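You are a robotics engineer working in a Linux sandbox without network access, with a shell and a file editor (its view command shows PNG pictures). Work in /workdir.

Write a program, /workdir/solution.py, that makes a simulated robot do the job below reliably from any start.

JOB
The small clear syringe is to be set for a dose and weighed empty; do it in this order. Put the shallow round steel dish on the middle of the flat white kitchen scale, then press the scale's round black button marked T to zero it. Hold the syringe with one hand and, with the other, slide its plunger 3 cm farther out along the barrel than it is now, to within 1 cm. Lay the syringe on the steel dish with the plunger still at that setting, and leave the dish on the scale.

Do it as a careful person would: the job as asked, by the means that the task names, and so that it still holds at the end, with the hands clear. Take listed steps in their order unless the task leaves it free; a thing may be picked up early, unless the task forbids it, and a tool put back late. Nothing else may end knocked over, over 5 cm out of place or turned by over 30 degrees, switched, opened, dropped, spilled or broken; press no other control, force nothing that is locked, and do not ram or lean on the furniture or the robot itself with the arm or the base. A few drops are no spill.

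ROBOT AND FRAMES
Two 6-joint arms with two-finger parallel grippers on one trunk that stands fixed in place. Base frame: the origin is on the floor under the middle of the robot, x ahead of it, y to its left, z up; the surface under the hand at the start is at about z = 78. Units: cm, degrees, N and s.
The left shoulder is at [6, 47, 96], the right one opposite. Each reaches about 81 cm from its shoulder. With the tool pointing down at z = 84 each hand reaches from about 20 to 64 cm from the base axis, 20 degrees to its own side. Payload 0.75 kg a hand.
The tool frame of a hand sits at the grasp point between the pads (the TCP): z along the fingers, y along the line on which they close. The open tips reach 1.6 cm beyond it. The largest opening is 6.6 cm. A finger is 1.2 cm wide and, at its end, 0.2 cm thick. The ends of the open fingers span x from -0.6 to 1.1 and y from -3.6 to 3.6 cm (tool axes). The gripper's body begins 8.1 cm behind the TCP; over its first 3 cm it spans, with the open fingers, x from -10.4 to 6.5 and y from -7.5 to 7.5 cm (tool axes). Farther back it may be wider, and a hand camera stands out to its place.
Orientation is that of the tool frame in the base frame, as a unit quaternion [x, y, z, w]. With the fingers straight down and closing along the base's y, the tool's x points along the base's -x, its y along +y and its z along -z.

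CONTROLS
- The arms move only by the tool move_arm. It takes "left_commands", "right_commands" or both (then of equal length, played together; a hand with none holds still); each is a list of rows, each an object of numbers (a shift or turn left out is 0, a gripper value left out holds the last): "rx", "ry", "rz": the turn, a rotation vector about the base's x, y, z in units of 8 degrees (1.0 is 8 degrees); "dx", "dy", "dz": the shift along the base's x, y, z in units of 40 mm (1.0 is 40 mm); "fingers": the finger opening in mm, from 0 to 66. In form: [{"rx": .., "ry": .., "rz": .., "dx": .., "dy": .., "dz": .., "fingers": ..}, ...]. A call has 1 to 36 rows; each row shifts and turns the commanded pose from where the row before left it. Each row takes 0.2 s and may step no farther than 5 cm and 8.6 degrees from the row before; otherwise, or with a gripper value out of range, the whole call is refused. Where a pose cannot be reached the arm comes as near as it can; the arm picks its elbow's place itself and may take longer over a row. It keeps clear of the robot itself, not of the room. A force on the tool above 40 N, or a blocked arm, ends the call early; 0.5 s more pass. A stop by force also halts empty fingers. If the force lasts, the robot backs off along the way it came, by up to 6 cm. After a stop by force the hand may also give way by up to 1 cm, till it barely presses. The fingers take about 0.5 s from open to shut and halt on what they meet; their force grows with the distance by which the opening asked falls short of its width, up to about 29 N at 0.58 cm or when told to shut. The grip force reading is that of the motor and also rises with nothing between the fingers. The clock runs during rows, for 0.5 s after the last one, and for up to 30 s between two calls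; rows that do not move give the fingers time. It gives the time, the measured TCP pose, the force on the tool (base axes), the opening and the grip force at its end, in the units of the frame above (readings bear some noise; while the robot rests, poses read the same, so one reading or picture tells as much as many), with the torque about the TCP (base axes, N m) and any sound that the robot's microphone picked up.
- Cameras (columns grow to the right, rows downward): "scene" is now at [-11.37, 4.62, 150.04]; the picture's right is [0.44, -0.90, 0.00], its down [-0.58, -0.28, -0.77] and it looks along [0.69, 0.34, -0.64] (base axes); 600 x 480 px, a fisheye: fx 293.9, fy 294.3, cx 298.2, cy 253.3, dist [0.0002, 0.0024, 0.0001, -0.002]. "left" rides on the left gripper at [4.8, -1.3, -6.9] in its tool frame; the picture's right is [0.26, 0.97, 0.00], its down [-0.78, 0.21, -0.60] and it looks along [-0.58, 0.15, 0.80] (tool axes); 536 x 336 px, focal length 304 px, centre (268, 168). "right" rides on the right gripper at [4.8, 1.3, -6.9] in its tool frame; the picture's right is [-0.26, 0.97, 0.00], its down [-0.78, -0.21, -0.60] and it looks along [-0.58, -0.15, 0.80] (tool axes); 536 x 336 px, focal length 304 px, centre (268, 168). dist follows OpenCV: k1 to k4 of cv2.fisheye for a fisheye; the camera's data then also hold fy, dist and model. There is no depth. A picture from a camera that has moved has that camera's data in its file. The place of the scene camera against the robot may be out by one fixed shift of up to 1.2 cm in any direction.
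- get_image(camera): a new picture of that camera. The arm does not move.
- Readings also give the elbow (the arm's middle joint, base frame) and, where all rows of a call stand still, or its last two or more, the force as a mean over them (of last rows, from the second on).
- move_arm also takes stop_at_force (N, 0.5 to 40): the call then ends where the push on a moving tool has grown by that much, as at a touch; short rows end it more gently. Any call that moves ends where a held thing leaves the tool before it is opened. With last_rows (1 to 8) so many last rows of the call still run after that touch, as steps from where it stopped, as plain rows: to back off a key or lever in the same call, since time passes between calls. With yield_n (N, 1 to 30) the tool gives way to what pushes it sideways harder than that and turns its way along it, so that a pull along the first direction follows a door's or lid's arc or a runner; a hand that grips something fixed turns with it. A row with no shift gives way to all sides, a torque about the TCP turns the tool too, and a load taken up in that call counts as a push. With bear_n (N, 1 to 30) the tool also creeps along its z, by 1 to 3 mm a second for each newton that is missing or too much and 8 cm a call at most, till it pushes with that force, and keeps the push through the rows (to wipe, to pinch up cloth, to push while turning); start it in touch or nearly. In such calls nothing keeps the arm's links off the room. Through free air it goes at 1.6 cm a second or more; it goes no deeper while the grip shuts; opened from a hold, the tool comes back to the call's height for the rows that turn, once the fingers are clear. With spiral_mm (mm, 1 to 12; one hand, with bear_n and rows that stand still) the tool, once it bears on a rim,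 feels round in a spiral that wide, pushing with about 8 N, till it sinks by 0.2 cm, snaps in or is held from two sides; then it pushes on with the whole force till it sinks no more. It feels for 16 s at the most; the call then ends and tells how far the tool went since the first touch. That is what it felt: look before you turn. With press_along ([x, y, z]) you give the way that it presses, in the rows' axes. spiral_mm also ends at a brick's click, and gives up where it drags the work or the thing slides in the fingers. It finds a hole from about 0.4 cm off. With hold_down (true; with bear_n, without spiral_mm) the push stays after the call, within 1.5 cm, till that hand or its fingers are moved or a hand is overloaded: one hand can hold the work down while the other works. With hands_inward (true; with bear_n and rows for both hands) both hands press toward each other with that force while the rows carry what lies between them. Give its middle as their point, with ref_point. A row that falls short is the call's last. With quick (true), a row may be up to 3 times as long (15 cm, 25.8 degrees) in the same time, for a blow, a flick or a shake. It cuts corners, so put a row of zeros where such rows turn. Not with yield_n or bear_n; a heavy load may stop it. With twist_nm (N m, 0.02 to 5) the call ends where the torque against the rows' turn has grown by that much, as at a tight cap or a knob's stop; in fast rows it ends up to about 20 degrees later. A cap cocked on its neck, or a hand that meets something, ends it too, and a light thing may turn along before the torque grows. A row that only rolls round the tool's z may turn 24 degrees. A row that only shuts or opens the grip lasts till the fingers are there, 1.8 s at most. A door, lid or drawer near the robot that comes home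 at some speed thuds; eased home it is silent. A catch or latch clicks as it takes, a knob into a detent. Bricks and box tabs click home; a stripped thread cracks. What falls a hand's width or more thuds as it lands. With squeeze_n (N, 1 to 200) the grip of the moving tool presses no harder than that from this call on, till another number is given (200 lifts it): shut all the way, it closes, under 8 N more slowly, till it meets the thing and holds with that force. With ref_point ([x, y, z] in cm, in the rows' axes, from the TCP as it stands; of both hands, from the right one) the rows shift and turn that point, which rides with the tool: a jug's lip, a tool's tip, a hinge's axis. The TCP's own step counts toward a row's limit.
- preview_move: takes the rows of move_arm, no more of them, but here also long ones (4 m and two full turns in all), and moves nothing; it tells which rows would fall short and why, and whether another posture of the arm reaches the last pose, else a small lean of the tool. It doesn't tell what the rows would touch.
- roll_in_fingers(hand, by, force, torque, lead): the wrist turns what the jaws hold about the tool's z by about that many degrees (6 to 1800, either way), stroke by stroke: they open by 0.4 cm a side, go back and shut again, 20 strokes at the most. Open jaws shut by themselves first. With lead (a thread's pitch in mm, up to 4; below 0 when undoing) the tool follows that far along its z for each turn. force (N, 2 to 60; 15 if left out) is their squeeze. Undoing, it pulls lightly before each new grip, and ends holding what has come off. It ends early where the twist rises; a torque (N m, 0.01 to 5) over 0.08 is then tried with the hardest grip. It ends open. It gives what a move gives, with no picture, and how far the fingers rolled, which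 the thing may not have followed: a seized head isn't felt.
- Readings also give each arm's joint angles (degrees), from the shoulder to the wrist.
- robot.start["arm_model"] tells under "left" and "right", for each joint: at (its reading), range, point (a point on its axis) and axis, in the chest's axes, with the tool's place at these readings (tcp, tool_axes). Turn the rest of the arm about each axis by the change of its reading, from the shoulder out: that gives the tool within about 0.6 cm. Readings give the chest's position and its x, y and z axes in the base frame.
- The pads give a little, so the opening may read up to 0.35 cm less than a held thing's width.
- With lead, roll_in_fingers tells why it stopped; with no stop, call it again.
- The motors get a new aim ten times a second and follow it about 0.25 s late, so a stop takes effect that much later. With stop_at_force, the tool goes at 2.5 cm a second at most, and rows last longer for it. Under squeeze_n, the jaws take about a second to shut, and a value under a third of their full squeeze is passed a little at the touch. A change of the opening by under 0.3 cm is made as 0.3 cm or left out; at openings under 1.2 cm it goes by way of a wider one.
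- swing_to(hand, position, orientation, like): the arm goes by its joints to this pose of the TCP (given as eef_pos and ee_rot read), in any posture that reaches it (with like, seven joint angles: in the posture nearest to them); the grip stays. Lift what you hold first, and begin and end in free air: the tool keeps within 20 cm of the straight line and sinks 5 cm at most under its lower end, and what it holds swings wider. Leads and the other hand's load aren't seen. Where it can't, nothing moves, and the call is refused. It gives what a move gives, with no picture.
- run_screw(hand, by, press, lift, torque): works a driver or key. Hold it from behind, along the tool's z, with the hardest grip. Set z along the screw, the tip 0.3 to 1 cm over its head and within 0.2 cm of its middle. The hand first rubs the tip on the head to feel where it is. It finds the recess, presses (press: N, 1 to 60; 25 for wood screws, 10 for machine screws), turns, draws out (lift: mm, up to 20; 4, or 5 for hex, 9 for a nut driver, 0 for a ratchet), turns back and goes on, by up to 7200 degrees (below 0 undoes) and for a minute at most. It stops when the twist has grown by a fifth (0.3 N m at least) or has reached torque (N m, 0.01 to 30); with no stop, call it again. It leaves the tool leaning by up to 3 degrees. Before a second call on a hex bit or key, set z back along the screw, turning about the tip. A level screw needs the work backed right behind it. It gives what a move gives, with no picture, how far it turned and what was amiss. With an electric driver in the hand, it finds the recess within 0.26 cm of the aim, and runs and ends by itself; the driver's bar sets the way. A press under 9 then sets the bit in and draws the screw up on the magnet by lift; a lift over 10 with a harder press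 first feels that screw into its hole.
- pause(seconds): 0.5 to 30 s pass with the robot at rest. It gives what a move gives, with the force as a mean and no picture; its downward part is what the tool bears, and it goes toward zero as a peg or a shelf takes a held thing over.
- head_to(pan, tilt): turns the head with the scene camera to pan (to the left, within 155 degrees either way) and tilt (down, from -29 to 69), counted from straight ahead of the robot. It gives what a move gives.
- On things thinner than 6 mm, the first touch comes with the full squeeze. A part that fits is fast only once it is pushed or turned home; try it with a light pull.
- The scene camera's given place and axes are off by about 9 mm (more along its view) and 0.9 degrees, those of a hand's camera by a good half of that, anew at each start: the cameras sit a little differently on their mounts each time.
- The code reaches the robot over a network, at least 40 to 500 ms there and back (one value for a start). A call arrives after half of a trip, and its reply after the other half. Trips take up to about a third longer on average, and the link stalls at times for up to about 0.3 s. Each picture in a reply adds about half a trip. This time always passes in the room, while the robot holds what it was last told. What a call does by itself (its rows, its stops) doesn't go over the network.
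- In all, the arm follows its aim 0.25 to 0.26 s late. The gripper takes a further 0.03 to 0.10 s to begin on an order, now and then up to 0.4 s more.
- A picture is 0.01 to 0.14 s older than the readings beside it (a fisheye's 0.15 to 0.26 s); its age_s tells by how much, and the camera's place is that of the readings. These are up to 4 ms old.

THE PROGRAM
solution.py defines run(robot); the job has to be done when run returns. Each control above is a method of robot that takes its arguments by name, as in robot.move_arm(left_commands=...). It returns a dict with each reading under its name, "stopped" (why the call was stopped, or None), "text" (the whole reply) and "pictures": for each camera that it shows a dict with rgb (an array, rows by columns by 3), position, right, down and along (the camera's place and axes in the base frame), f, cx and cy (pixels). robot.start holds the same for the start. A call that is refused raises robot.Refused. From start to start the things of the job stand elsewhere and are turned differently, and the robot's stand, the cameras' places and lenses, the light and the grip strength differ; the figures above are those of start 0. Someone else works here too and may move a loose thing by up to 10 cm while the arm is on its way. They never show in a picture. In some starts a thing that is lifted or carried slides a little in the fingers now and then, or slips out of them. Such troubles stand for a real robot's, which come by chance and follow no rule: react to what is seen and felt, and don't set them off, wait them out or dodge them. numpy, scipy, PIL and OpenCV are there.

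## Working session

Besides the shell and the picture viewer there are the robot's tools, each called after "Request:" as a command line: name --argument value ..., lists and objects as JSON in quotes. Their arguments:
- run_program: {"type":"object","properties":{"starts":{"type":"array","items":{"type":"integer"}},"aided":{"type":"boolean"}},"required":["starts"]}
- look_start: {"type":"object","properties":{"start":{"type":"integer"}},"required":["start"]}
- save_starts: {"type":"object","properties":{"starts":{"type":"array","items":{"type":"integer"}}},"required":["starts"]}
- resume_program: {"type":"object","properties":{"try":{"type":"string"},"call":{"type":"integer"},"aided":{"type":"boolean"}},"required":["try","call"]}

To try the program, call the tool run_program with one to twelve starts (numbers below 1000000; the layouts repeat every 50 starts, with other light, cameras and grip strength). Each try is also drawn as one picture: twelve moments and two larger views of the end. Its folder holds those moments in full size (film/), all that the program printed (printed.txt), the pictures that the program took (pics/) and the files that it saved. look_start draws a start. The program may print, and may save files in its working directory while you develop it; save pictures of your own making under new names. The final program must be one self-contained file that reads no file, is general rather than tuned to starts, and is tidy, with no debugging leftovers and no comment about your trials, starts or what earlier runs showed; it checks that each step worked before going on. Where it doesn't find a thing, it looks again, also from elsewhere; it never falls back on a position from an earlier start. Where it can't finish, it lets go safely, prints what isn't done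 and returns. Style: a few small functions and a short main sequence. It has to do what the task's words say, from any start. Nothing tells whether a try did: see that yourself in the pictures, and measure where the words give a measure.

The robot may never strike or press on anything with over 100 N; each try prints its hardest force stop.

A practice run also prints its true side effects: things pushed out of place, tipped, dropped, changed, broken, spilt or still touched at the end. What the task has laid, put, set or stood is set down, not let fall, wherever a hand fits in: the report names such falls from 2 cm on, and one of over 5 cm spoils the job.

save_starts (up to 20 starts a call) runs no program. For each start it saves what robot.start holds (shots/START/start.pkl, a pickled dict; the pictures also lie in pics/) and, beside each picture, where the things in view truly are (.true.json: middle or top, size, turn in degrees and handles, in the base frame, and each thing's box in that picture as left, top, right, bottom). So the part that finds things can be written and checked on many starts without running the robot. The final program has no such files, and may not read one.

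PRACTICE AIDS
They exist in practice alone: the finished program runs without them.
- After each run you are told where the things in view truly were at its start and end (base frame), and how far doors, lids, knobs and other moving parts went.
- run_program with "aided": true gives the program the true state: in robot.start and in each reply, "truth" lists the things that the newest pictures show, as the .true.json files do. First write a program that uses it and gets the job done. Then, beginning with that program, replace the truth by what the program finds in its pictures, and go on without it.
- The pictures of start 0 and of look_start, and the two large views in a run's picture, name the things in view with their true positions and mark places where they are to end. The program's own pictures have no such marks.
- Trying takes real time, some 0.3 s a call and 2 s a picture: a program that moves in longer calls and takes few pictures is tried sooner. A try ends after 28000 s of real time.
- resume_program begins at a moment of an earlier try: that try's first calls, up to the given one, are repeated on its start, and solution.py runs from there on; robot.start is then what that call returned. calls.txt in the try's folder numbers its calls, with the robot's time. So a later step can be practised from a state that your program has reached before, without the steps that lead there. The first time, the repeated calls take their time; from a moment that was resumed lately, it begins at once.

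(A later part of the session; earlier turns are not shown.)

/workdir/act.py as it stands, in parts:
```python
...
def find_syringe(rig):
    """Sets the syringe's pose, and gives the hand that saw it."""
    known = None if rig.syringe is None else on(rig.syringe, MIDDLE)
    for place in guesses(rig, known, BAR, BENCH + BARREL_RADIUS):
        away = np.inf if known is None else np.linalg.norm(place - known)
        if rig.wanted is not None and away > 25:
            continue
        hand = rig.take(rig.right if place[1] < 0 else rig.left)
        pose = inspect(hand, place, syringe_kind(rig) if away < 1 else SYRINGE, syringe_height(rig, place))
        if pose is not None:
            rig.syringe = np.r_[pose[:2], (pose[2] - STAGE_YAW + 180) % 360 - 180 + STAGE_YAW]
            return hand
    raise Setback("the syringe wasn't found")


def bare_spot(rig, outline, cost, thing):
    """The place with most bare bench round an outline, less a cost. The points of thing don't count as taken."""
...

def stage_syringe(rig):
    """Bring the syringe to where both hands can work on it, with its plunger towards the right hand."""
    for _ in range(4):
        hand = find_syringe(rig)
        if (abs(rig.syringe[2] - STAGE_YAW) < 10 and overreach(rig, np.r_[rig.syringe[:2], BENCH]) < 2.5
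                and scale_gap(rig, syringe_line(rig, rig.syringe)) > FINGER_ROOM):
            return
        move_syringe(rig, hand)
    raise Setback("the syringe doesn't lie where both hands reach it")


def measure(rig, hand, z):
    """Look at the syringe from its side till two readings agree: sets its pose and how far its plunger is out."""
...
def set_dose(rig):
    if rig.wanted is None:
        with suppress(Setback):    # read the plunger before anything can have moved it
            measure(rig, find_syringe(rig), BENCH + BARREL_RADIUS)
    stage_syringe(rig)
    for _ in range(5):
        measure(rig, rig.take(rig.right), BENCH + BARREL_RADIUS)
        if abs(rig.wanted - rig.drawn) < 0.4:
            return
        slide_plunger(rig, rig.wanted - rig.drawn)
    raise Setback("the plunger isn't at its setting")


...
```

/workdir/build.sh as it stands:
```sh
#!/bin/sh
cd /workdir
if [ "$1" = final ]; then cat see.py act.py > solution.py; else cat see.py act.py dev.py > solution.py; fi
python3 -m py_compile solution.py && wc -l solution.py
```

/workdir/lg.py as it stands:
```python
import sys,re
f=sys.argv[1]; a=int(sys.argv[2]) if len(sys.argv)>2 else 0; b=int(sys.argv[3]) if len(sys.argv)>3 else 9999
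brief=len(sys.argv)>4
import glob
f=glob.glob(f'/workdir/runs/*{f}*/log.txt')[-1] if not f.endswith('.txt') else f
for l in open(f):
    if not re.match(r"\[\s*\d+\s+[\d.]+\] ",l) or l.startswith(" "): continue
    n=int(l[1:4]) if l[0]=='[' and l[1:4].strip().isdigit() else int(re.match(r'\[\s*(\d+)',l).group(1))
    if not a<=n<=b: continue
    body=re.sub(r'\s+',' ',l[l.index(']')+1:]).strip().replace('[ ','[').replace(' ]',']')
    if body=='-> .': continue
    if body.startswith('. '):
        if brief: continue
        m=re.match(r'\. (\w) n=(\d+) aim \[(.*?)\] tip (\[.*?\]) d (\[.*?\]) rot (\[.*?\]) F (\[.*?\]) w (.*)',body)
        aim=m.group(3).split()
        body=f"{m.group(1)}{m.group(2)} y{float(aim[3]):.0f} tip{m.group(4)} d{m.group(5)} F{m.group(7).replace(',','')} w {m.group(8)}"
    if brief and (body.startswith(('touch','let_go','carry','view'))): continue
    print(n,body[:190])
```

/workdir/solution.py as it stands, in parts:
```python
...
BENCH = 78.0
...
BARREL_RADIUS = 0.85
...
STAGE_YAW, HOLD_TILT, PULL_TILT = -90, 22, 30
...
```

```bash
cd /workdir; cat > t41.py <<'E'
import glob,re
n=0; lay=set()
for d in sorted(glob.glob('runs/0*')):
    try: L=open(d+'/log.txt').read().split('\n')
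    except: continue
    i=next((k for k,l in enumerate(L) if ' find_syringe' in l),None)
    if i is None: continue
    j=next((k for k,l in enumerate(L) if k>i and ' measure' in l),None)
    st=next((k for k,l in enumerate(L) if k>i and ' move_syringe' in l),None)
    if j is None or (st is not None and st<j): continue
    k2=next((k for k,l in enumerate(L) if k>j and (' stage_syringe' in l or 'slide_pl' in l)),len(L))
    fits=[re.findall(r'\], ([\d.]+), ([\d.]+),',l)[0][0] for l in L[i:j] if 'locate syringe' in l and '[(' in l]
    rd=[re.sub(r'.*-> ','',L[k+1]) for k in range(j,k2) if 'plunger_setting' in L[k]]
    n+=1; lay.add(int(d.split('start')[1])%50)
    fail=any('SETBACK' in l for l in L[j:k2])
    if fail or len(fits)>3 or float(fits[-1])<0.78: print(d[5:],fits,rd,'FAIL' if fail else '')
print(n,sorted(lay))
E
python3 t41.py
```

```text
016_start65 ['0.6', '0.53', '0.79', '0.79'] ['1.00', '0.95', '1.00', 'nan', '1.15', '1.00'] 
20 [0, 2, 4, 5, 6, 12, 15, 16, 21, 32, 33, 34, 37, 38, 39]
```

```bash
cd /workdir; python3 - <<'E'
a=open('act.py').read()
a=a.replace('''    """Sets the syringe's pose, and gives the hand that saw it."""
''','''    """Sets the syringe's pose, and gives the hand that saw it. A first sighting counts once its plunger is read."""
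''')
a=a.replace('''            rig.syringe = np.r_[pose[:2], (pose[2] - STAGE_YAW + 180) % 360 - 180 + STAGE_YAW]
            return hand
''','''            rig.syringe = np.r_[pose[:2], (pose[2] - STAGE_YAW + 180) % 360 - 180 + STAGE_YAW]
            with suppress(Setback):
                if rig.wanted is None:
                    measure(rig, hand, BENCH + BARREL_RADIUS)
                return hand
''')
a=a.replace('''    if rig.wanted is None:
        with suppress(Setback):    # read the plunger before anything can have moved it
            measure(rig, find_syringe(rig), BENCH + BARREL_RADIUS)
    stage_syringe(rig)
''','''    stage_syringe(rig)
''')
open('act.py','w').write(a)
E
./build.sh; (echo "FR=(0.55,1.0)"; cat sdrop.py) >> solution.py
```

```text
1034 solution.py
```

Request:
run_program --starts '[105,116,122]' --aided true

```text
start 105: the program ran to its end; ended at 1027 s after 725 calls; force stops 0; side effects: none; picture: runs/024_start105/film.png
truly, at the start (base frame, cm): screw dish middle [39.6, -5.4, 79.2], turned -178.0 degrees; kitchen scale pan top [45.0, 10.2, 79.8], turned 180.0 degrees; kitchen scale tare button middle [39.5, 20.6, 79.9], slid to -0.0 (shut 0.0, open 0.2); syringe middle [51.8, -17.8, 78.8], turned -139.0 degrees; syringe plunger middle [49.3, -20.0, 78.9], slid to 1.0 (shut 0.0, open 5.4); kitchen scale middle [45.0, 12.0, 78.9], turned 180.0 degrees; cup size dial middle [56.8, -52.5, 105.6], turned to 0.0 degrees (shut 0.0, open 120.0); striped mug middle [58.6, -40.9, 82.5], turned -149.0 degrees; espresso cup middle [63.0, 5.0, 80.8], turned -160.0 degrees; blue screwdriver middle [68.7, -25.6, 78.7], turned -172.0 degrees; flat brush middle [65.8, -32.7, 78.4], turned -170.0 degrees;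 pocket torch middle [67.2, -11.1, 79.7], turned 20.0 degrees; casing screw middle [60.7, 28.7, 78.2], turned -20.0 degrees; drip grid middle [46.0, -59.9, 81.3], turned 180.0 degrees; casing screw middle [63.6, 26.9, 78.2], turned -125.0 degrees; espresso cup middle [71.0, 10.0, 80.8], turned -90.0 degrees
truly, at the end (base frame, cm): screw dish middle [43.8, 11.4, 81.0], turned -154.0 degrees; kitchen scale pan top [45.0, 10.2, 79.8], turned 180.0 degrees; kitchen scale tare button middle [39.5, 20.6, 79.9], slid to -0.0 (shut 0.0, open 0.2); syringe middle [43.6, 12.7, 82.9], turned -87.0 degrees; syringe plunger middle [44.0, 6.2, 82.6], slid to 4.11 (shut 0.0, open 5.4); cup size dial middle [56.8, -52.5, 105.6], turned to 0.0 degrees (shut 0.0, open 120.0); kitchen scale middle [45.0, 12.0, 78.9], turned 180.0 degrees; drip grid middle [46.0, -59.9, 81.3], turned 180.0 degrees; striped mug middle [58.6, -40.9, 82.5], turned -149.0 degrees; casing screw middle [60.7, 28.7, 78.2], turned -20.0 degrees; pliers middle [60.2, 39.2, 78.8], turned 158.0 degrees; hex key middle [55.5, 56.5, 78.2], turned -65.0 degrees; casing screw middle [63.6, 26.9, 78.2], turned -125.0 degrees; drip tray middle [55.2, -61.3, 80.5], slid to 11.5 (shut 0.0, open 23.0); aroma dial middle [56.7, -68.5, 105.3], turned to 0.0 degrees (shut 0.0, open 120.0); flat brush middle [65.8, -32.7, 78.4], turned -170.0 degrees
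truly, parts that move: kitchen scale tare button slides from 0 (shut) to 2 (open) mm: -0 at the start, -0 to 2 on the way, -0 at the end; syringe plunger slides from 0 (shut) to 54 (open) mm: 10 at the start, 9.7 to 41.1 on the way, 41.1 at the end; cup size dial turns from 0 (shut) to 120 (open) degrees: 0 at the start, 0 to 0 on the way, 0 at the end; torch switch slides from 0 (shut) to 6 (open) mm: -0 at the start, -0 to -0 on the way, -0 at the end; drip tray slides from 0 (shut) to 230 (open) mm: 115 at the start, 115 to 115 on the way, 115 at the end; aroma dial turns from 0 (shut) to 120 (open) degrees: 0 at the start, 0 to 0 on the way, 0 at the end
drop 0 call 272 f 0.99 syr [44.6, 12.3, 82.9] -83.0 pl [45.4, 5.8, 82.6] dish [45.0, 10.9, 81.0] ok True calls 12 now [44.6, 12.3, 82.9] 4.16
drop 1 call 370 f 0.91 syr [46.0, 12.8, 82.9] -86.0 pl [46.5, 6.3, 82.6] dish [44.9, 10.9, 81.0] ok True calls 12 now [46.0, 12.8, 82.9] 4.13
drop 2 call 467 f 0.94 syr [44.6, 12.3, 82.9] -87.0 pl [44.9, 5.8, 82.6] dish [44.7, 11.1, 81.0] ok True calls 12 now [44.6, 12.3, 82.9] 4.11
drop 3 call 564 f 0.66 syr [38.4, 7.2, 80.6] -75.0 pl [40.0, 0.9, 80.7] dish [44.1, 11.2, 81.0] ok True calls 160 now [43.6, 12.7, 82.9] 4.12
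Done.
calls 725 pics 111 time 1026.7

start 116: the program ran to its end; ended at 1931 s after 1408 calls; force stops 0; side effects: none; picture: runs/024_start116/film.png
truly, at the start (base frame, cm): screw dish middle [30.1, -1.2, 79.2], turned -170.0 degrees; kitchen scale pan top [40.0, 15.2, 79.8], turned 180.0 degrees; kitchen scale tare button middle [34.5, 25.6, 79.9], slid to -0.0 (shut 0.0, open 0.2); syringe middle [45.2, -11.6, 78.8], turned -95.0 degrees; syringe plunger middle [44.9, -15.0, 78.9], slid to 1.0 (shut 0.0, open 5.4); kitchen scale middle [40.0, 17.0, 78.9], turned 180.0 degrees; espresso cup middle [58.0, 10.0, 80.8], turned -160.0 degrees; casing screw middle [55.7, 33.7, 78.2], turned -20.0 degrees; striped mug middle [53.6, -35.9, 82.5], turned -149.0 degrees; casing screw middle [58.6, 31.9, 78.2], turned -125.0 degrees; blue screwdriver middle [63.7, -20.6, 78.7], turned -172.0 degrees; espresso cup middle [66.0, 15.0, 80.8], turned -90.0 degrees; torch switch middle [61.3, -6.5, 81.6], slid to -0.0 (shut 0.0, open 0.6); flat brush middle [60.8, -27.7, 78.4], turned -170.0 degrees; pocket torch middle [62.2, -6.1, 79.7], turned 20.0 degrees; casing screw middle [62.1, 34.2, 78.2], turned -80.0 degrees
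truly, at the end (base frame, cm): screw dish middle [39.8, 15.5, 81.0], turned -151.0 degrees; kitchen scale pan top [40.0, 15.2, 79.8], turned 180.0 degrees; syringe middle [26.3, 11.8, 78.8], turned -81.0 degrees; syringe plunger middle [27.3, 5.4, 78.9], slid to 4.09 (shut 0.0, open 5.4); cup size dial middle [51.8, -47.5, 105.6], turned to 0.0 degrees (shut 0.0, open 120.0); drip grid middle [41.0, -54.9, 81.3], turned 180.0 degrees; striped mug middle [53.6, -35.9, 82.5], turned -149.0 degrees; kitchen scale middle [40.0, 17.0, 78.9], turned 180.0 degrees; drip tray middle [50.2, -56.2, 80.5], slid to 11.5 (shut 0.0, open 23.0); grounds box middle [54.0, -57.4, 83.3], turned 180.0 degrees; pliers middle [55.2, 44.2, 78.8], turned 158.0 degrees; flat brush middle [60.8, -27.7, 78.4], turned -170.0 degrees; blue screwdriver middle [63.7, -20.6, 78.7], turned -172.0 degrees; hex key middle [50.5, 61.5, 78.2], turned -65.0 degrees; flat screwdriver middle [58.0, 54.5, 79.5], turned -163.0 degrees
truly, parts that move: kitchen scale tare button slides from 0 (shut) to 2 (open) mm: -0 at the start, -0 to 2 on the way, -0 at the end; syringe plunger slides from 0 (shut) to 54 (open) mm: 10 at the start, 10 to 40.9 on the way, 40.9 at the end; torch switch slides from 0 (shut) to 6 (open) mm: -0 at the start, -0 to -0 on the way, -0 at the end; drip tray slides from 0 (shut) to 230 (open) mm: 115 at the start, 115 to 115 on the way, 115 at the end; aroma dial turns from 0 (shut) to 120 (open) degrees: 0 at the start, 0 to 0 on the way, 0 at the end; cup size dial turns from 0 (shut) to 120 (open) degrees: 0 at the start, 0 to 0 on the way, 0 at the end
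drop 0 call 234 f 0.78 syr [30.8, 6.4, 78.8] -61.0 pl [33.9, 0.7, 78.9] dish [39.9, 15.6, 81.0] ok True calls 113 now [39.7, 17.5, 82.9] 4.11
drop 1 call 435 f 0.62 syr [32.0, 10.2, 80.6] -49.0 pl [36.2, 5.3, 80.7] dish [39.5, 15.9, 81.0] ok True calls 123 now [39.2, 17.7, 82.9] 4.12
drop 2 call 648 f 0.93 syr [38.0, 16.4, 82.7] -100.0 pl [36.9, 10.0, 83.1] dish [38.6, 16.7, 81.0] ok True calls 133 now [37.2, 18.4, 82.9] 4.02
prep the left hand didn't close on the thing
prep the left hand didn't close on the thing
prep the left hand didn't close on the thing
prep the left hand didn't close on the thing
prep the left hand didn't close on the thing
Setback: the left hand didn't close on the thing
Setback: the left hand didn't close on the thing
Setback: the left hand didn't close on the thing
Setback: the left hand didn't close on the thing
Setback: the left hand didn't close on the thing
Setback: the left hand didn't close on the thing
Setback: the left hand didn't close on the thing
Setback: the left hand didn't close on the thing
drop 3 call 1075 f 0.93 syr [26.3, 11.8, 78.8] -81.0 pl [27.3, 5.4, 78.9] dish [39.8, 15.5, 81.0] ok False calls 332 now [26.3, 11.8, 78.8] 4.08
Done.
calls 1408 pics 243 time 1930.6

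start 122: the program ran to its end; ended at 1244 s after 885 calls; force stops 0; side effects: none; picture: runs/024_start122/film.png
truly, at the start (base frame, cm): screw dish middle [36.0, -7.0, 79.2], turned 180.0 degrees; kitchen scale pan top [45.0, 10.2, 79.8], turned 180.0 degrees; kitchen scale tare button middle [39.5, 20.6, 79.9], slid to -0.0 (shut 0.0, open 0.2); syringe middle [48.1, -22.2, 78.8], turned 123.0 degrees; syringe plunger middle [46.3, -19.4, 78.9], slid to 1.0 (shut 0.0, open 5.4); kitchen scale middle [45.0, 12.0, 78.9], turned 180.0 degrees; espresso cup middle [63.0, 5.0, 80.8], turned -160.0 degrees; casing screw middle [60.7, 28.7, 78.2], turned -20.0 degrees; casing screw middle [63.6, 26.9, 78.2], turned -125.0 degrees; espresso cup middle [71.0, 10.0, 80.8], turned -90.0 degrees; torch switch middle [66.3, -11.5, 81.6], slid to -0.0 (shut 0.0, open 0.6); pocket torch middle [67.2, -11.1, 79.7], turned 20.0 degrees; casing screw middle [67.1, 29.2, 78.2], turned -80.0 degrees
truly, at the end (base frame, cm): screw dish middle [43.4, 10.7, 81.0], turned -155.0 degrees; kitchen scale pan top [45.0, 10.2, 79.8], turned 180.0 degrees; kitchen scale tare button middle [39.5, 20.6, 79.9], slid to -0.0 (shut 0.0, open 0.2); syringe middle [43.0, 13.4, 82.9], turned -88.0 degrees; syringe plunger middle [43.2, 6.6, 82.7], slid to 4.36 (shut 0.0, open 5.4); cup size dial middle [56.8, -52.5, 105.6], turned to 0.0 degrees (shut 0.0, open 120.0); drip grid middle [46.0, -59.9, 81.3], turned 180.0 degrees; kitchen scale middle [45.0, 12.0, 78.9], turned 180.0 degrees; striped mug middle [58.6, -40.9, 82.5], turned -149.0 degrees; pliers middle [60.2, 39.2, 78.8], turned 158.0 degrees; drip tray middle [55.2, -61.3, 80.5], slid to 11.5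 (shut 0.0, open 23.0); casing screw middle [63.6, 26.9, 78.2], turned -125.0 degrees; flat brush middle [65.8, -32.7, 78.4], turned -170.0 degrees; blue screwdriver middle [68.7, -25.6, 78.7], turned -172.0 degrees; flat screwdriver middle [63.0, 49.5, 79.5], turned -163.0 degrees; grounds box middle [59.0, -62.4, 83.3], turned 180.0 degrees
truly, parts that move: kitchen scale tare button slides from 0 (shut) to 2 (open) mm: -0 at the start, -0 to 2 on the way, -0 at the end; syringe plunger slides from 0 (shut) to 54 (open) mm: 10 at the start, 10 to 43.6 on the way, 43.6 at the end; torch switch slides from 0 (shut) to 6 (open) mm: -0 at the start, -0 to -0 on the way, -0 at the end; cup size dial turns from 0 (shut) to 120 (open) degrees: 0 at the start, 0 to 0 on the way, 0 at the end; drip tray slides from 0 (shut) to 230 (open) mm: 115 at the start, 115 to 115 on the way, 115 at the end; aroma dial turns from 0 (shut) to 120 (open) degrees: 0 at the start, 0 to 0 on the way, 0 at the end
drop 0 call 231 f 0.91 syr [43.6, 10.7, 82.7] -92.0 pl [43.3, 3.9, 83.1] dish [45.0, 10.5, 81.0] ok True calls 165 now [44.2, 12.4, 82.9] 4.41
drop 1 call 485 f 0.93 syr [44.1, 11.9, 82.9] -91.0 pl [44.0, 5.1, 82.6] dish [44.0, 10.4, 81.0] ok True calls 14 now [44.1, 11.9, 82.9] 4.41
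drop 2 call 586 f 0.65 syr [32.5, 12.6, 78.8] -92.0 pl [32.3, 5.9, 78.9] dish [43.8, 10.6, 81.0] ok True calls 87 now [43.7, 13.1, 82.9] 4.41
drop 3 call 757 f 0.78 syr [37.6, 10.2, 80.6] -71.0 pl [39.8, 3.8, 80.7] dish [43.4, 10.7, 81.0] ok True calls 127 now [43.0, 13.4, 82.9] 4.41
Done.
calls 885 pics 156 time 1243.5
```

```bash
cd /workdir; python3 lg.py 024_start116 781 960 b | grep -vE "truth (screw|kitchen)" | cut -c1-150 | awk '!s[$0]++' | head -90
```

```text
781 locate syringe_signs z=83.00 r=4 [([37.67, 16.38, -80.4], 0.79, 0.66, 0.0), ([39.43, 19.48, -88.53], 0.51, 1.0, 0.0)] 0.2s
781 plunger_setting . [37.67 16.38 -80.4] 83.00
781 -> 3.95
781 truth syringe [37.2, 18.4, 82.9] -79.0
781 truth syringe plunger [38.4, 12.1, 82.6] None
781 -> True
781 set_dose .
781 stage_syringe .
781 find_syringe .
783 locate syringe_signs z=83.00 r=8 [([37.57, 16.66, -81.07], 0.81, 1.0, 0.0), ([39.56, 14.36, 97.6], 0.64, 1.0, 0.0)] 1.8s
783 locate syringe_signs z=83.00 r=1 [([37.56, 16.67, -80.99], 0.81, 1.0, 0.0)] 0.2s
783 -> left
783 truth syringe [37.2, 18.4, 82.9] -79.0
783 truth syringe plunger [38.4, 12.1, 82.6] None
783 move_syringe . left
783 bare_spot . . cost .
787 locate scale_signs z=79.80 r=5 [([40.9, 17.18, 90.32], 0.85, 1.0, 0.0), ([42.98, 16.57, 78.64], 0.56, 1.0, 0.0)] 0.1s
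787 -> [27. 10.]
787 grip_syringe . left (7.70, 0) -80.99 [0. -0.]
790 confirm left [37.56 16.67 -80.99] syringe_signs 83.00
791 locate syringe_signs z=83.00 r=2 [([37.76, 15.41, -78.86], 0.66, 0.44, 0.0), ([35.9, 16.55, -66.39], 0.62, 0.36, 0.0)] 0.3s
791 -> [37.76 15.41 -78.86]
791 truth syringe [37.2, 18.4, 82.9] -79.0
791 truth syringe plunger [38.4, 12.1, 82.6] None
791 grip left [37.76 15.41 -78.86] [39.25 7.86] 79.80 (0.35, 2.10)
806 -> 79.81
807 -> 0.41
825 -> 77.99
828 find_syringe .
831 locate syringe_signs z=78.85 r=8 [([28.56, 11.42, -104.38], 0.92, 1.0, 0.0), ([26.36, 3.83, 70.29], 0.58, 1.0, 0.0)] 0.5s
831 locate syringe_signs z=78.85 r=1 [([28.52, 11.39, -104.18], 0.92, 1.0, 0.0)] 0.0s
831 -> left
831 truth syringe [29.0, 13.2, 78.8] -105.0
831 truth syringe plunger [27.4, 6.9, 78.9] None
831 move_syringe . left
831 bare_spot . . cost .
835 locate scale_signs z=79.80 r=5 [([40.9, 17.21, 90.35], 0.85, 1.0, 0.0), ([40.91, 11.94, 82.69], 0.52, 1.0, 0.0)] 0.1s
835 -> [28. 10.]
835 grip_syringe . left (1.50, 0) -104.18 [0. -0.]
838 confirm left [28.52 11.39 -104.18] syringe_signs 78.85
839 locate syringe_signs z=78.85 r=2 [([28.5, 11.15, -104.42], 0.91, 1.0, 0.0), ([28.83, 13.39, -99.96], 0.55, 0.61, 0.0)] 0.2s
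839 -> [28.5 11.15 -104.42]
839 truth syringe [29.0, 13.2, 78.8] -105.0
839 truth syringe plunger [27.4, 6.9, 78.9] None
839 grip left [28.5 11.15 -104.42] [28.13 9.7] 78.00 (0.35, 2.10)
851 -> 78.06
852 -> 0.78
865 -> 78.70
868 find_syringe .
870 locate syringe_signs z=78.85 r=8 [([27.57, 10.31, -89.98], 0.92, 1.0, 0.0), ([27.75, 0.92, 92.53], 0.59, 1.0, 0.0)] 0.6s
870 locate syringe_signs z=78.85 r=1 [([27.57, 10.31, -89.93], 0.92, 1.0, 0.0)] 0.1s
870 -> left
870 truth syringe [27.7, 12.2, 78.8] -90.0
870 truth syringe plunger [27.6, 5.7, 78.9] None
871 measure . right 78.85
873 locate syringe_signs z=78.85 r=4 [([27.36, 11.29, -91.52], 0.89, 0.83, 0.0), ([27.11, 7.84, -80.33], 0.73, 0.48, 0.0)] 0.2s
873 plunger_setting . [27.36 11.29 -91.52] 78.85
873 -> 4.30
875 locate syringe_signs z=78.85 r=4 [([27.4, 11.33, -91.65], 0.85, 0.9, 0.0), ([27.15, 7.99, -79.2], 0.53, 0.67, 0.0)] 0.2s
875 plunger_setting . [27.4 11.33 -91.65] 78.85
875 -> 4.35
875 truth syringe [27.7, 12.2, 78.8] -90.0
875 truth syringe plunger [27.6, 5.7, 78.9] None
875 lay_syringe .
875 place_dish . 2.20
875 find_scale .
878 locate scale_signs z=79.80 r=8 [([40.14, 16.72, 90.17], 0.95, 0.95, 0.0), ([44.2, 16.75, 86.7], 0.59, 0.94, 0.0)] 0.2s
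878 locate scale_signs z=79.80 r=1 [([40.15, 16.72, 90.2], 0.95, 0.95, 0.0)] 0.0s
878 find_dish .
880 locate dish_signs z=82.15 r=8 [([38.17, 16.89, 0.0], 0.95, 1.0, -0.5), ([36.19, 17.69, 0.0], 0.6, 1.0, -1.0)] 1.3s
880 locate dish_signs z=82.15 r=1 [([38.17, 16.89, 0.0], 0.95, 1.0, -0.5)] 0.5s
880 -> left
880 move_dish . left [40.15 15.12]
883 confirm left [38.17 16.89 0.] dish_signs 82.15
884 locate dish_signs z=82.15 r=2 [([38.03, 16.93, 0.0], 0.93, 0.53, 0.0), ([36.16, 15.43, 0.0], 0.72, 0.47, 1.0)] 0.8s
884 -> [38.03 16.93 0.]
884 truth syringe [27.7, 12.2, 78.8] -90.0
884 truth syringe plunger [27.6, 5.7, 78.9] None
884 grip left [38.03 16.93 0.] [34.96 19.8] 79.80 (0.12, 0.80)
896 -> 80.69
897 -> 2.07
912 -> 81.83
915 find_scale .
917 locate scale_signs z=79.80 r=8 [([40.14, 16.77, 89.95], 0.93, 0.94, 0.0), ([36.86, 15.35, 69.23], 0.64, 0.87, 0.0)] 0.2s
917 locate scale_signs z=79.80 r=1 [([40.11, 16.77, 90.25], 0.93, 0.94, 0.0)] 0.0s
917 find_dish .
919 locate dish_signs z=82.15 r=8 [([39.96, 15.35, 0.0], 0.95, 1.0, -0.5), ([37.29, 15.94, 0.0], 0.51, 1.0, 1.0)] 1.5s
919 locate dish_signs z=82.15 r=1 [([39.96, 15.36, 0.0], 0.96, 1.0, -0.5)] 0.5s
919 -> left
919 -> True
```

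```bash
cd /workdir; python3 lg.py 024_start116 919 985 | grep -vE "truth (screw|kitchen)" | cut -c1-150 | awk '!s[$0]++' | head -75
```

```text
919 locate dish_signs z=82.15 r=8 [([39.96, 15.35, 0.0], 0.95, 1.0, -0.5), ([37.29, 15.94, 0.0], 0.51, 1.0, 1.0)] 1.5s
919 locate dish_signs z=82.15 r=1 [([39.96, 15.36, 0.0], 0.96, 1.0, -0.5)] 0.5s
919 -> left
919 -> True
919 grip_syringe . left (-0.30, 0) 88.35 [-0.63 -21.99]
920 l23 y88 tip[27.22 11.81 89.46] d[-0.2 0.18 1.46] F[10.0 -11.2 -2.1] w 6.59 0.1
921 l2 y88 tip[27.16 11.61 85.43] d[-0.25 -0.02 2.93] F[0.7 -0.7 6.2] w 6.59 0.1
922 l3 y88 tip[27.16 11.68 85.14] d[-0.25 0.05 2.64] F[-2.7 3.7 4.2] w 3.8 0.0
922 confirm left [27.4 11.33 -91.65] syringe_signs 78.85
923 locate syringe_signs z=78.85 r=2 [([27.65, 10.53, -89.48], 0.94, 0.56, 0.0), ([27.79, 14.99, -90.62], 0.44, 0.81, 0.0)] 0.1s
923 -> [27.65 10.53 -89.48]
923 truth syringe [27.7, 12.2, 78.8] -90.0
923 truth syringe plunger [27.6, 5.7, 78.9] None
923 grip left [27.65 10.53 -89.48] [27.64 10.6] 78.00 (0.35, 2.10)
923 touch left [27.64 10.6 78.22]
924 l2 y88 tip[27.46 10.93 83.69] d[-0.44 0.38 2.39] F[-4.9 9.2 4.1] w 3.8 0.1
925 l2 y88 tip[27.61 10.61 82.54] d[-0.47 0.38 2.44] F[-6.2 9.7 4.1] w 3.8 0.0
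926 l2 y88 tip[27.77 10.31 81.56] d[-0.35 0.09 2.66] F[-1.5 2.5 5.2] w 3.8 0.1
927 l2 y88 tip[27.73 10.31 80.54] d[-0.27 -0.2 2.84] F[1.9 -1.9 6.6] w 3.8 0.1
928 l2 y88 tip[27.68 10.69 79.51] d[-0.23 -0.11 2.83] F[1.6 -2.3 6.3] w 3.8 0.0
929 l2 y88 tip[27.67 10.68 79.23] d[-0.23 -0.09 2.8] F[0.7 -0.2 6.1] w 3.8 0.0
930 l2 y88 tip[27.67 10.69 79.04] d[-0.21 -0.05 2.86] F[0.7 0.0 6.0] w 3.8 0.0
931 l2 y88 tip[27.67 10.7 78.76] d[-0.2 0. 2.83] F[0.1 1.1 5.2] w 3.8 0.0
932 l2 y88 tip[27.7 10.63 78.58] d[-0.17 -0.03 2.9] F[2.3 -0.4 6.3] w 3.8 0.1
933 l2 y88 tip[27.69 10.62 78.36] d[-0.16 -0.03 2.93] F[1.3 -1.7 6.7] w 3.8 0.0
934 l2 y88 tip[27.68 10.62 78.13] d[-0.15 -0.02 2.95] F[2.1 -0.6 5.9] w 3.8 0.0
935 l2 y88 tip[27.66 10.63 77.97] d[-0.16 -0. 3.04] F[-0.1 3.0 10.8] w 3.78 0.0
936 l2 y88 tip[27.68 10.61 77.96] d[-0.13 -0.03 3.28] F[-0.8 4.7 15.0] w 3.76 0.0
937 l8 y88 tip[27.09 11.24 79.07] d[-0.72 0.6 1.2] F[-0.9 0.3 -10.1] w 3.8 0.0
937 -> 77.96
938 l3 y88 tip[27.23 11.03 79.64] d[-0.59 0.4 1.77] F[-1.0 1.3 -4.0] w 0.0 20.3
938 SETBACK the left hand didn't close on the thing
938 recover .
938 let_go left
939 l3 y88 tip[27.24 11.01 79.68] d[-0.58 0.38 1.81] F[-3.2 2.8 -4.4] w 2.21 0.0
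940 l6 y88 tip[27.25 10.98 86.88] d[-0.57 0.35 1.01] F[0.6 -0.9 -9.2] w 2.21 0.1
941 l3 y88 tip[27.24 11.01 86.98] d[-0.57 0.37 1.11] F[1.9 -3.7 -8.4] w 6.59 0.0
941 set_dose .
941 stage_syringe .
941 find_syringe .
941 view left [27.69 6.83 78.85] gap=12
942 l25 y-62 tip[23.44 11.15 91.96] d[-0.31 0.21 2.55] F[-5.4 13.0 -3.0] w 6.59 0.0
943 locate syringe_signs z=78.85 r=8 [([27.16, 10.06, -86.73], 0.9, 1.0, 0.0), ([27.79, 0.91, 95.11], 0.61, 1.0, 0.0)] 0.6s
943 locate syringe_signs z=78.85 r=1 [([27.16, 10.06, -86.73], 0.9, 1.0, 0.0)] 0.1s
943 -> left
943 truth syringe [27.2, 12.1, 78.8] -87.0
943 truth syringe plunger [27.5, 5.6, 78.9] None
944 l9 y0 tip[28.94 34.67 101.29] d[-0.06 -0.33 2.29] F[7.2 -4.7 -2.0] w 6.59 0.1
944 measure . right 78.85
944 view right [30.03 12.39 78.85] 3.27 gap=12
945 r16 y3 tip[23.25 9.47 88.74] d[-0.08 -0.59 0.21] F[-6.0 -21.4 -2.2] w 6.57 0.0
946 locate syringe_signs z=78.85 r=4 [([27.05, 11.23, -89.45], 0.89, 0.83, 0.0), ([26.94, 14.43, -89.79], 0.39, 0.93, 0.0)] 0.2s
946 plunger_setting . [27.05 11.23 -89.45] 78.85
946 -> 4.20
946 view right [29.88 13.16 78.85] 18.27 gap=15
947 r3 y18 tip[21.45 8.13 88.6] d[0.02 -0.35 -1.73] F[6.1 23.6 -1.4] w 6.57 0.1
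948 locate syringe_signs z=78.85 r=4 [([27.06, 11.23, -89.11], 0.85, 0.9, 0.0), ([27.16, 13.96, -90.47], 0.36, 1.0, 0.0)] 0.2s
948 plunger_setting . [27.06 11.23 -89.11] 78.85
948 -> 4.30
948 truth syringe [27.2, 12.1, 78.8] -87.0
948 truth syringe plunger [27.5, 5.6, 78.9] None
948 lay_syringe .
948 place_dish . 2.20
948 find_scale .
949 r15 y0 tip[29.06 -34.81 99.58] d[0.06 0.19 0.58] F[13.1 7.2 3.2] w 6.57 0.0
949 view left [40.11 16.77 79.8] gap=24
950 l6 y-42 tip[29.62 21.89 103.59] d[-0.26 0.1 2.66] F[-7.9 8.7 -7.1] w 6.59 0.1
951 locate scale_signs z=79.80 r=8 [([40.0, 16.72, 88.54], 0.94, 0.96, 0.0), ([37.04, 15.44, 70.23], 0.64, 0.85, 0.0)] 0.2s
951 locate scale_signs z=79.80 r=1 [([39.99, 16.71, 88.87], 0.94, 0.96, 0.0)] 0.0s
951 find_dish .
951 view left [39.96 15.36 82.15] gap=12
952 l4 y-43 tip[34.25 18.16 95.41] d[-0.66 0.17 2.7] F[-9.8 9.0 -2.4] w 6.59 0.1
953 locate dish_signs z=82.15 r=8 [([39.94, 15.28, 0.0], 0.95, 1.0, -0.5), ([37.26, 15.93, 0.0], 0.52, 1.0, 1.0)] 1.4s
953 locate dish_signs z=82.15 r=1 [([39.92, 15.28, 0.0], 0.95, 1.0, -0.5)] 0.5s
953 -> left
```

```bash
cd /workdir; python3 lg.py 024_start116 0 1000 | grep -E "^[0-9]+ l[0-9]+ y0 tip\[2[89]\.[0-9]+ 3[45]|TEXT" | cut -c1-220
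```

```text
2 l7 y0 tip[29.26 34.74 99.27] d[0.26 -0.26 0.27] F[11.1 -6.3 1.2] w 6.59 0.0
9 l3 y0 tip[29.07 34.91 99.26] d[0.07 -0.09 0.26] F[7.9 -5.1 -1.0] w 6.59 0.0
17 l9 y0 tip[29.21 34.55 99.19] d[0.21 -0.45 0.19] F[10.7 -6.5 1.1] w 6.59 0.1
23 l6 y0 tip[29.1 34.85 99.32] d[0.1 -0.15 0.32] F[10.5 -6.1 4.1] w 6.59 0.2
89 l6 y0 tip[29.23 34.8 99.4] d[0.23 -0.2 0.4] F[10.2 -6.5 1.3] w 6.55 0.0
196 l17 y0 tip[29.37 34.73 99.51] d[0.37 -0.27 0.51] F[11.1 -6.7 1.3] w 6.55 0.1
245 l11 y0 tip[29.17 34.52 99.72] d[0.17 -0.48 0.72] F[10.9 -5.8 1.4] w 6.59 0.2
289 l11 y0 tip[29.12 34.59 99.53] d[0.12 -0.41 0.53] F[11.1 -6.0 0.9] w 6.57 0.2
350 l8 y0 tip[29.22 34.53 99.87] d[0.22 -0.47 0.87] F[10.8 -6.5 2.2] w 6.55 0.2
393 l13 y0 tip[29.18 34.56 99.92] d[0.18 -0.44 0.92] F[11.2 -7.1 2.1] w 6.55 0.1
446 l9 y0 tip[29.06 34.49 100.04] d[0.06 -0.51 1.04] F[11.1 -5.7 1.5] w 6.59 0.0
497 l10 y0 tip[28.98 34.51 100.07] d[-0.02 -0.49 1.07] F[9.7 -5.8 0.4] w 6.59 0.1
561 l8 y0 tip[28.92 34.59 100.17] d[-0.08 -0.41 1.17] F[10.1 -5.4 2.5] w 6.55 0.2
607 l13 y0 tip[29.17 34.76 100.46] d[0.17 -0.24 1.46] F[11.0 -6.6 2.0] w 6.59 0.1
671 l8 y0 tip[29.01 34.63 100.46] d[0.01 -0.37 1.46] F[11.1 -5.7 2.8] w 6.59 0.0
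716 l13 y0 tip[29.03 34.63 100.61] d[0.03 -0.37 1.61] F[11.0 -6.4 2.9] w 6.59 0.0
784 l7 y0 tip[29.09 34.61 100.85] d[0.09 -0.39 1.85] F[10.3 -6.5 2.5] w 6.55 0.1
832 l9 y0 tip[28.8 34.67 100.75] d[-0.2 -0.33 1.75] F[7.0 -4.5 -3.0] w 6.59 0.1
871 l9 y0 tip[28.92 34.64 100.96] d[-0.08 -0.36 1.96] F[7.6 -5.1 -1.3] w 6.55 0.0
944 l9 y0 tip[28.94 34.67 101.29] d[-0.06 -0.33 2.29] F[7.2 -4.7 -2.0] w 6.59 0.1
977 l9 y0 tip[28.93 34.57 101.33] d[-0.07 -0.43 2.33] F[5.8 -4.4 -2.7] w 6.55 0.0
101 l9 y0 tip[29.01 34.66 101.66] d[0.01 -0.34 2.66] F[7.5 -4.0 -1.3] w 6.59 0.0
104 l9 y0 tip[28.91 34.64 101.5] d[-0.09 -0.36 2.5] F[4.9 -4.4 -2.7] w 6.59 0.0
108 l9 y0 tip[28.98 34.68 101.66] d[-0.02 -0.32 2.66] F[5.3 -2.2 -5.2] w 6.55 0.0
112 l9 y0 tip[28.75 34.79 101.61] d[-0.25 -0.21 2.61] F[4.7 -2.0 -4.5] w 6.59 0.1
116 l9 y0 tip[29.05 34.59 101.76] d[0.05 -0.41 2.76] F[1.8 -2.1 -7.5] w 6.59 0.0
120 l10 y0 tip[28.87 34.74 101.98] d[-0.13 -0.26 2.98] F[3.2 -2.8 -5.9] w 6.59 0.0
125 l9 y0 tip[28.97 34.61 102.13] d[-0.03 -0.39 3.13] F[8.3 -5.0 -0.4] w 6.57 0.1
129 l9 y0 tip[28.79 34.61 102.13] d[-0.21 -0.39 3.13] F[1.0 -1.6 -8.3] w 6.59 0.0
133 l9 y0 tip[28.92 34.55 102.28] d[-0.08 -0.45 3.28] F[4.9 -2.9 -4.2] w 6.59 0.1
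137 l9 y0 tip[28.85 34.65 102.45] d[-0.15 -0.35 3.45] F[7.1 -3.5 -2.7] w 6.59 0.1
140 l18 y0 tip[28.78 34.66 102.53] d[-0.22 -0.34 3.53] F[1.9 -1.9 -7.9] w 6.59 0.1
```

```bash
cd /workdir; cat > t44.py <<'E'
import re,sys,glob,numpy as np
for run in sys.argv[1:]:
    f=glob.glob(f'runs/*{run}*/log.txt')[-1]
    cnt={s:dict(touch=0,rows=0,calls=0) for s in 'lr'}; out={s:[] for s in 'lr'}
    for l in open(f):
        m=re.search(r'touch (left|right)',l)
        if m: cnt[m.group(1)[0]]['touch']+=1
        m=re.match(r'\[\s*(\d+)\s+([\d.]+)\]\s+\. (\w) n=(\d+) aim \[(.*?)\] tip \[(.*?)\] d \[(.*?)\] rot \[(.*?)\]',l)
        if m:
            s=m.group(3); c=cnt[s]; c['rows']+=int(m.group(4)); c['calls']+=1
            aim=np.array(m.group(5).split(),float); d=np.array(m.group(7).split(),float)
            if abs(aim[0]-29)<.01 and abs(abs(aim[1])-35)<.01: out[s].append(f"t{float(m.group(2)):.0f} n{c['touch']} r{c['rows']}: {d[2]:.2f}")
    for s in 'lr': print(run,s,' | '.join(out[s][::max(1,len(out[s])//12)]))
E
python3 t44.py 024_start116 024_start105 024_start122 023_start105 016_start50; head -c 1500 runs/024_start116/calls.txt; sed -n '935,940p' runs/024_start116/calls.txt | cut -c1-600
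```

```text
024_start116 l t3 n0 r7: 0.27 | t20 n0 r35: 0.19 | t112 n3 r248: 0.40 | t314 n5 r499: 0.72 | t449 n9 r804: 0.87 | t577 n12 r1097: 1.04 | t723 n16 r1433: 1.17 | t868 n19 r1777: 1.46 | t1015 n23 r2126: 1.85 | t1118 n27 r2365: 1.96 | t1275 n31 r2727: 2.33 | t1379 n33 r2954: 2.50 | t1506 n35 r3252: 2.61 | t1630 n37 r3543: 2.98 | t1754 n39 r3832: 3.13 | t1880 n41 r4126: 3.45
024_start116 r t12 n0 r25: 0.23 | t124 n0 r53: 0.23 | t251 n3 r285: 0.30 | t375 n3 r318: 0.50 | t512 n3 r355: 0.46 | t646 n3 r388: 0.45 | t790 n3 r422: 0.54 | t933 n3 r455: 0.41 | t1127 n3 r490: 0.49 | t1231 n3 r524: 0.58 | t1284 n3 r559: 0.51 | t1369 n3 r614: 0.50 | t1390 n3 r654: 0.59 | t1454 n3 r694: 0.63 | t1517 n3 r734: 0.49 | t1579 n3 r774: 0.72 | t1642 n3 r814: 0.56 | t1703 n3 r854: 0.69 | t1766 n3 r894: 0.66 | t1829 n3 r934: 0.70 | t1891 n3 r974: 0.67
024_start105 l t4 n0 r10: 0.43 | t11 n0 r13: 0.41 | t22 n0 r38: 0.62 | t30 n0 r50: 0.36 | t179 n5 r371: 0.58 | t324 n6 r449: 0.40 | t406 n7 r633: 0.65 | t463 n9 r754: 0.91 | t546 n10 r933: 0.93 | t601 n12 r1051: 0.81 | t688 n13 r1233: 0.89 | t742 n15 r1351: 0.95 | t826 n16 r1519: 1.15 | t890 n18 r1654: 1.13 | t942 n20 r1760: 1.44 | t1027 n22 r1943: 1.22
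024_start105 r t14 n0 r25: 0.21 | t196 n0 r63: 0.00 | t333 n3 r297: 0.40 | t472 n3 r329: 0.27 | t614 n3 r367: 0.53 | t754 n3 r405: 0.54 | t953 n3 r440: 0.49
024_start122 l t4 n0 r9: 0.66 | t11 n0 r12: 0.64 | t22 n0 r37: 0.41 | t30 n0 r51: 0.43 | t129 n3 r262: 0.59 | t264 n4 r340: 0.73 | t355 n5 r545: 0.53 | t412 n7 r667: 0.66 | t463 n9 r770: 0.73 | t552 n11 r961: 0.80 | t610 n13 r1081: 0.67 | t697 n14 r1262: 0.75 | t757 n16 r1385: 0.78 | t831 n17 r1546: 0.69 | t842 n17 r1565: 0.65 | t853 n17 r1584: 0.77 | t948 n19 r1770: 0.72 | t1006 n21 r1890: 0.75 | t1098 n22 r2092: 0.78 | t1155 n24 r2208: 0.71 | t1244 n26 r2394: 0.98
024_start122 r t14 n0 r26: 0.04 | t141 n0 r46: 0.06 | t274 n3 r281: 0.17 | t472 n3 r314: 0.05 | t623 n3 r355: 0.14 | t767 n3 r389: 0.15 | t869 n3 r437: 0.13 | t1015 n3 r469: 0.03 | t1166 n3 r505: 0.16
023_start105 l t4 n0 r10: 0.42 | t11 n0 r13: 0.43 | t23 n0 r38: 0.66 | t30 n0 r50: 0.39 | t205 n5 r434: 0.51 | t351 n6 r516: 0.82 | t429 n7 r695: 0.91 | t488 n9 r821: 0.81 | t537 n11 r923: 0.79 | t620 n12 r1100: 0.86 | t682 n14 r1232: 1.02 | t766 n15 r1414: 1.29 | t828 n17 r1548: 1.15 | t902 n18 r1707: 1.05 | t913 n18 r1728: 1.20 | t936 n18 r1750: 0.95 | t988 n18 r1787: 1.37 | t1037 n18 r1824: 1.29 | t1086 n18 r1861: 1.17 | t1138 n18 r1898: 1.27 | t1189 n18 r1935: 1.09 | t1240 n18 r1972: 0.94 | t1292 n18 r2009: 1.06
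023_start105 r t14 n0 r25: 0.17 | t224 n0 r71: 0.09 | t361 n3 r301: 0.29 | t550 n3 r344: 0.19 | t694 n3 r382: 0.31 | t839 n3 r420: 0.31 | t928 n3 r446: 0.24 | t942 n3 r458: -0.01 | t974 n4 r518: 0.13 | t992 n4 r530: -0.10 | t1023 n5 r588: 0.37 | t1042 n5 r600: 0.32 | t1072 n6 r658: 0.31 | t1091 n6 r670: 0.36 | t1124 n7 r731: 0.13 | t1143 n7 r743: 0.50 | t1175 n8 r803: 0.14 | t1194 n8 r815: 0.29 | t1226 n9 r876: 0.74 | t1245 n9 r888: 0.70 | t1278 n10 r950: 0.80 | t1297 n10 r962: 0.57 | t1332 n11 r1027: 0.73
016_start50 l t4 n0 r9: 0.40 | t10 n0 r12: 0.33 | t21 n0 r37: 0.25 | t29 n0 r51: 0.34 | t115 n3 r265: 0.42 | t261 n4 r343: 0.36 | t361 n6 r566: 0.59
016_start50 r t12 n0 r25: 0.28 | t139 n0 r84: 0.34 | t280 n3 r371: 0.56
1 1.2 s move_arm
2 3.1 s move_arm
3 5.3 s move_arm
4 5.4 s get_image
5 6.6 s move_arm
6 6.7 s get_image
7 7.9 s move_arm
8 8.0 s get_image
9 9.5 s move_arm
10 11.7 s move_arm
11 14.3 s move_arm
12 14.4 s get_image
13 15.6 s move_arm
14 15.7 s get_image
15 16.9 s move_arm
16 16.9 s get_image
17 19.7 s move_arm
18 20.9 s head_to
19 22.0 s pause
20 22.1 s get_image
21 24.4 s move_arm
22 24.5 s get_image
23 26.6 s move_arm
24 27.6 s head_to
25 28.7 s pause
26 28.8 s get_image
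27 31.9 s move_arm
28 32.0 s get_image
29 37.9 s move_arm
30 38.9 s move_arm
31 40.3 s move_arm
32 40.4 s get_image
33 42.1 s move_arm
34 43.1 s move_arm
35 44.1 s move_arm
36 44.8 s move_arm
37 45.8 s move_arm
38 46.8 s move_arm
39 47.8 s move_arm
40 48.8 s move_arm
41 49.7 s move_arm
42 50.7 s move_arm
43 52.9 s move_arm
44 54.3 s move_arm
45 55.2 s move_arm
46 58.4 s move_arm
47 59.4 s move_arm
48 60.4 s move_arm
49 61.2 s move_arm
50 62.3 s move_arm
51 63.2 s move_arm
52 64.2 s move_arm
53 65.2 s move_arm
54 66.5 s move_arm
55 67.9 s move_arm
56 69.7 s move_arm
57 71.0 s move_arm
58 75.2 s move_arm
59 75.3 s get_image
60 76.9 s move_arm
61 77.0 s get_image
62 80.2 s move_arm
63 81.2 s move_arm
64 84.3 s move_arm
65 84.4 s get_image
66 85.4 s move_arm
67 86.4 s move_arm
68 87.2 s move_arm
69 88.2 s move_arm
70 89.2 s move_arm
71 90.2 s move_arm
72 91.2 s move_arm
73 92.2 s move_arm
74 93.2 s move_arm
75 94.1 s move_arm
76 95.1 s move_arm
77 96.3 s move_arm
78 98.1 s move_arm
79 99.6 s move_arm
80 100.6 s 935 1203.3 s move_arm
936 1204.2 s move_arm
937 1206.4 s move_arm
938 1208.6 s move_arm
939 1210.0 s move_arm
940 1211.8 s move_arm
```

```bash
cd /workdir; for r in 024_start116 024_start105 024_start122; do echo $r; grep -E "\. l n=[0-9]+ aim \[ *29\. +35\. " runs/$r/log.txt | awk 'NR%4==1' | sed -E 's/ +/ /g; s/aim.* d / d /' | cut -c1-110; done
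```

```text
024_start116
[ 2 3.1] . l n=7  d [ 0.26 -0.26 0.27] rot [-0.1 0.2 0. ] F [11.1, -6.3, 1.2] w 6.59 0.0
[ 89 112.1] . l n=6  d [ 0.23 -0.2 0.4 ] rot [-0.1 0.3 -0.1] F [10.2, -6.5, 1.3] w 6.55 0.0
[350 448.6] . l n=8  d [ 0.22 -0.47 0.87] rot [-0.3 0.1 -0.4] F [10.8, -6.5, 2.2] w 6.55 0.2
[561 722.9] . l n=8  d [-0.08 -0.41 1.17] rot [-0.2 0.1 -0.4] F [10.1, -5.4, 2.5] w 6.55 0.2
[784 1015.4] . l n=7  d [ 0.09 -0.39 1.85] rot [-0.2 0.1 -0.5] F [10.3, -6.5, 2.5] w 6.55 0.1
[977 1275.0] . l n=9  d [-0.07 -0.43 2.33] rot [-0.2 0.5 -0.4] F [5.8, -4.4, -2.7] w 6.55 0.0
[1126 1505.7] . l n=9  d [-0.25 -0.21 2.61] rot [ 0.2 0.7 -0.5] F [4.7, -2.0, -4.5] w 6.59 0.1
[1291 1754.3] . l n=9  d [-0.21 -0.39 3.13] rot [ 0.2 0.8 -0.4] F [1.0, -1.6, -8.3] w 6.59 0.0
024_start105
[ 2 3.9] . l n=10  d [ 0.33 -0.29 0.43] rot [-0.5 0. 0.1] F [9.6, -5.6, 3.1] w 6.6 0.0
[130 179.2] . l n=8  d [ 0.22 -0.44 0.58] rot [-0.5 -0. -0.1] F [9.2, -6.8, 1.6] w 6.53 0.0
[385 546.5] . l n=10  d [ 0.18 -0.33 0.93] rot [-0.4 -0. -0.6] F [9.3, -6.4, 1.4] w 6.6 0.0
[577 825.6] . l n=11  d [ 0.21 -0.55 1.15] rot [-0.4 -0. -0.7] F [9.5, -7.0, 2.0] w 6.6 0.1
024_start122
[ 2 3.7] . l n=9  d [ 0.24 -0.48 0.66] rot [-0.2 0. -0.1] F [9.6, -5.5, 2.7] w 6.6 0.0
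[ 93 129.1] . l n=8  d [ 0.24 -0.29 0.59] rot [-0.6 0.1 0.2] F [9.4, -6.5, 2.5] w 6.6 0.1
[339 462.7] . l n=10  d [ 0.4 -0.36 0.73] rot [-0.9 -0. -0. ] F [9.7, -4.9, 2.3] w 6.55 0.0
[548 756.9] . l n=10  d [ 0.32 -0.38 0.78] rot [-0.9 -0.3 -0. ] F [10.4, -5.9, 2.3] w 6.6 0.1
[676 948.5] . l n=9  d [ 0.51 -0.25 0.72] rot [-0.8 -0.4 -0.4] F [9.5, -5.8, 2.5] w 6.55 0.2
[885 1243.5] . l n=9  d [0.34 0. 0.98] rot [-0.7 -0.5 0.3] F [9.4, -6.1, 3.0] w 6.55 0.1
```

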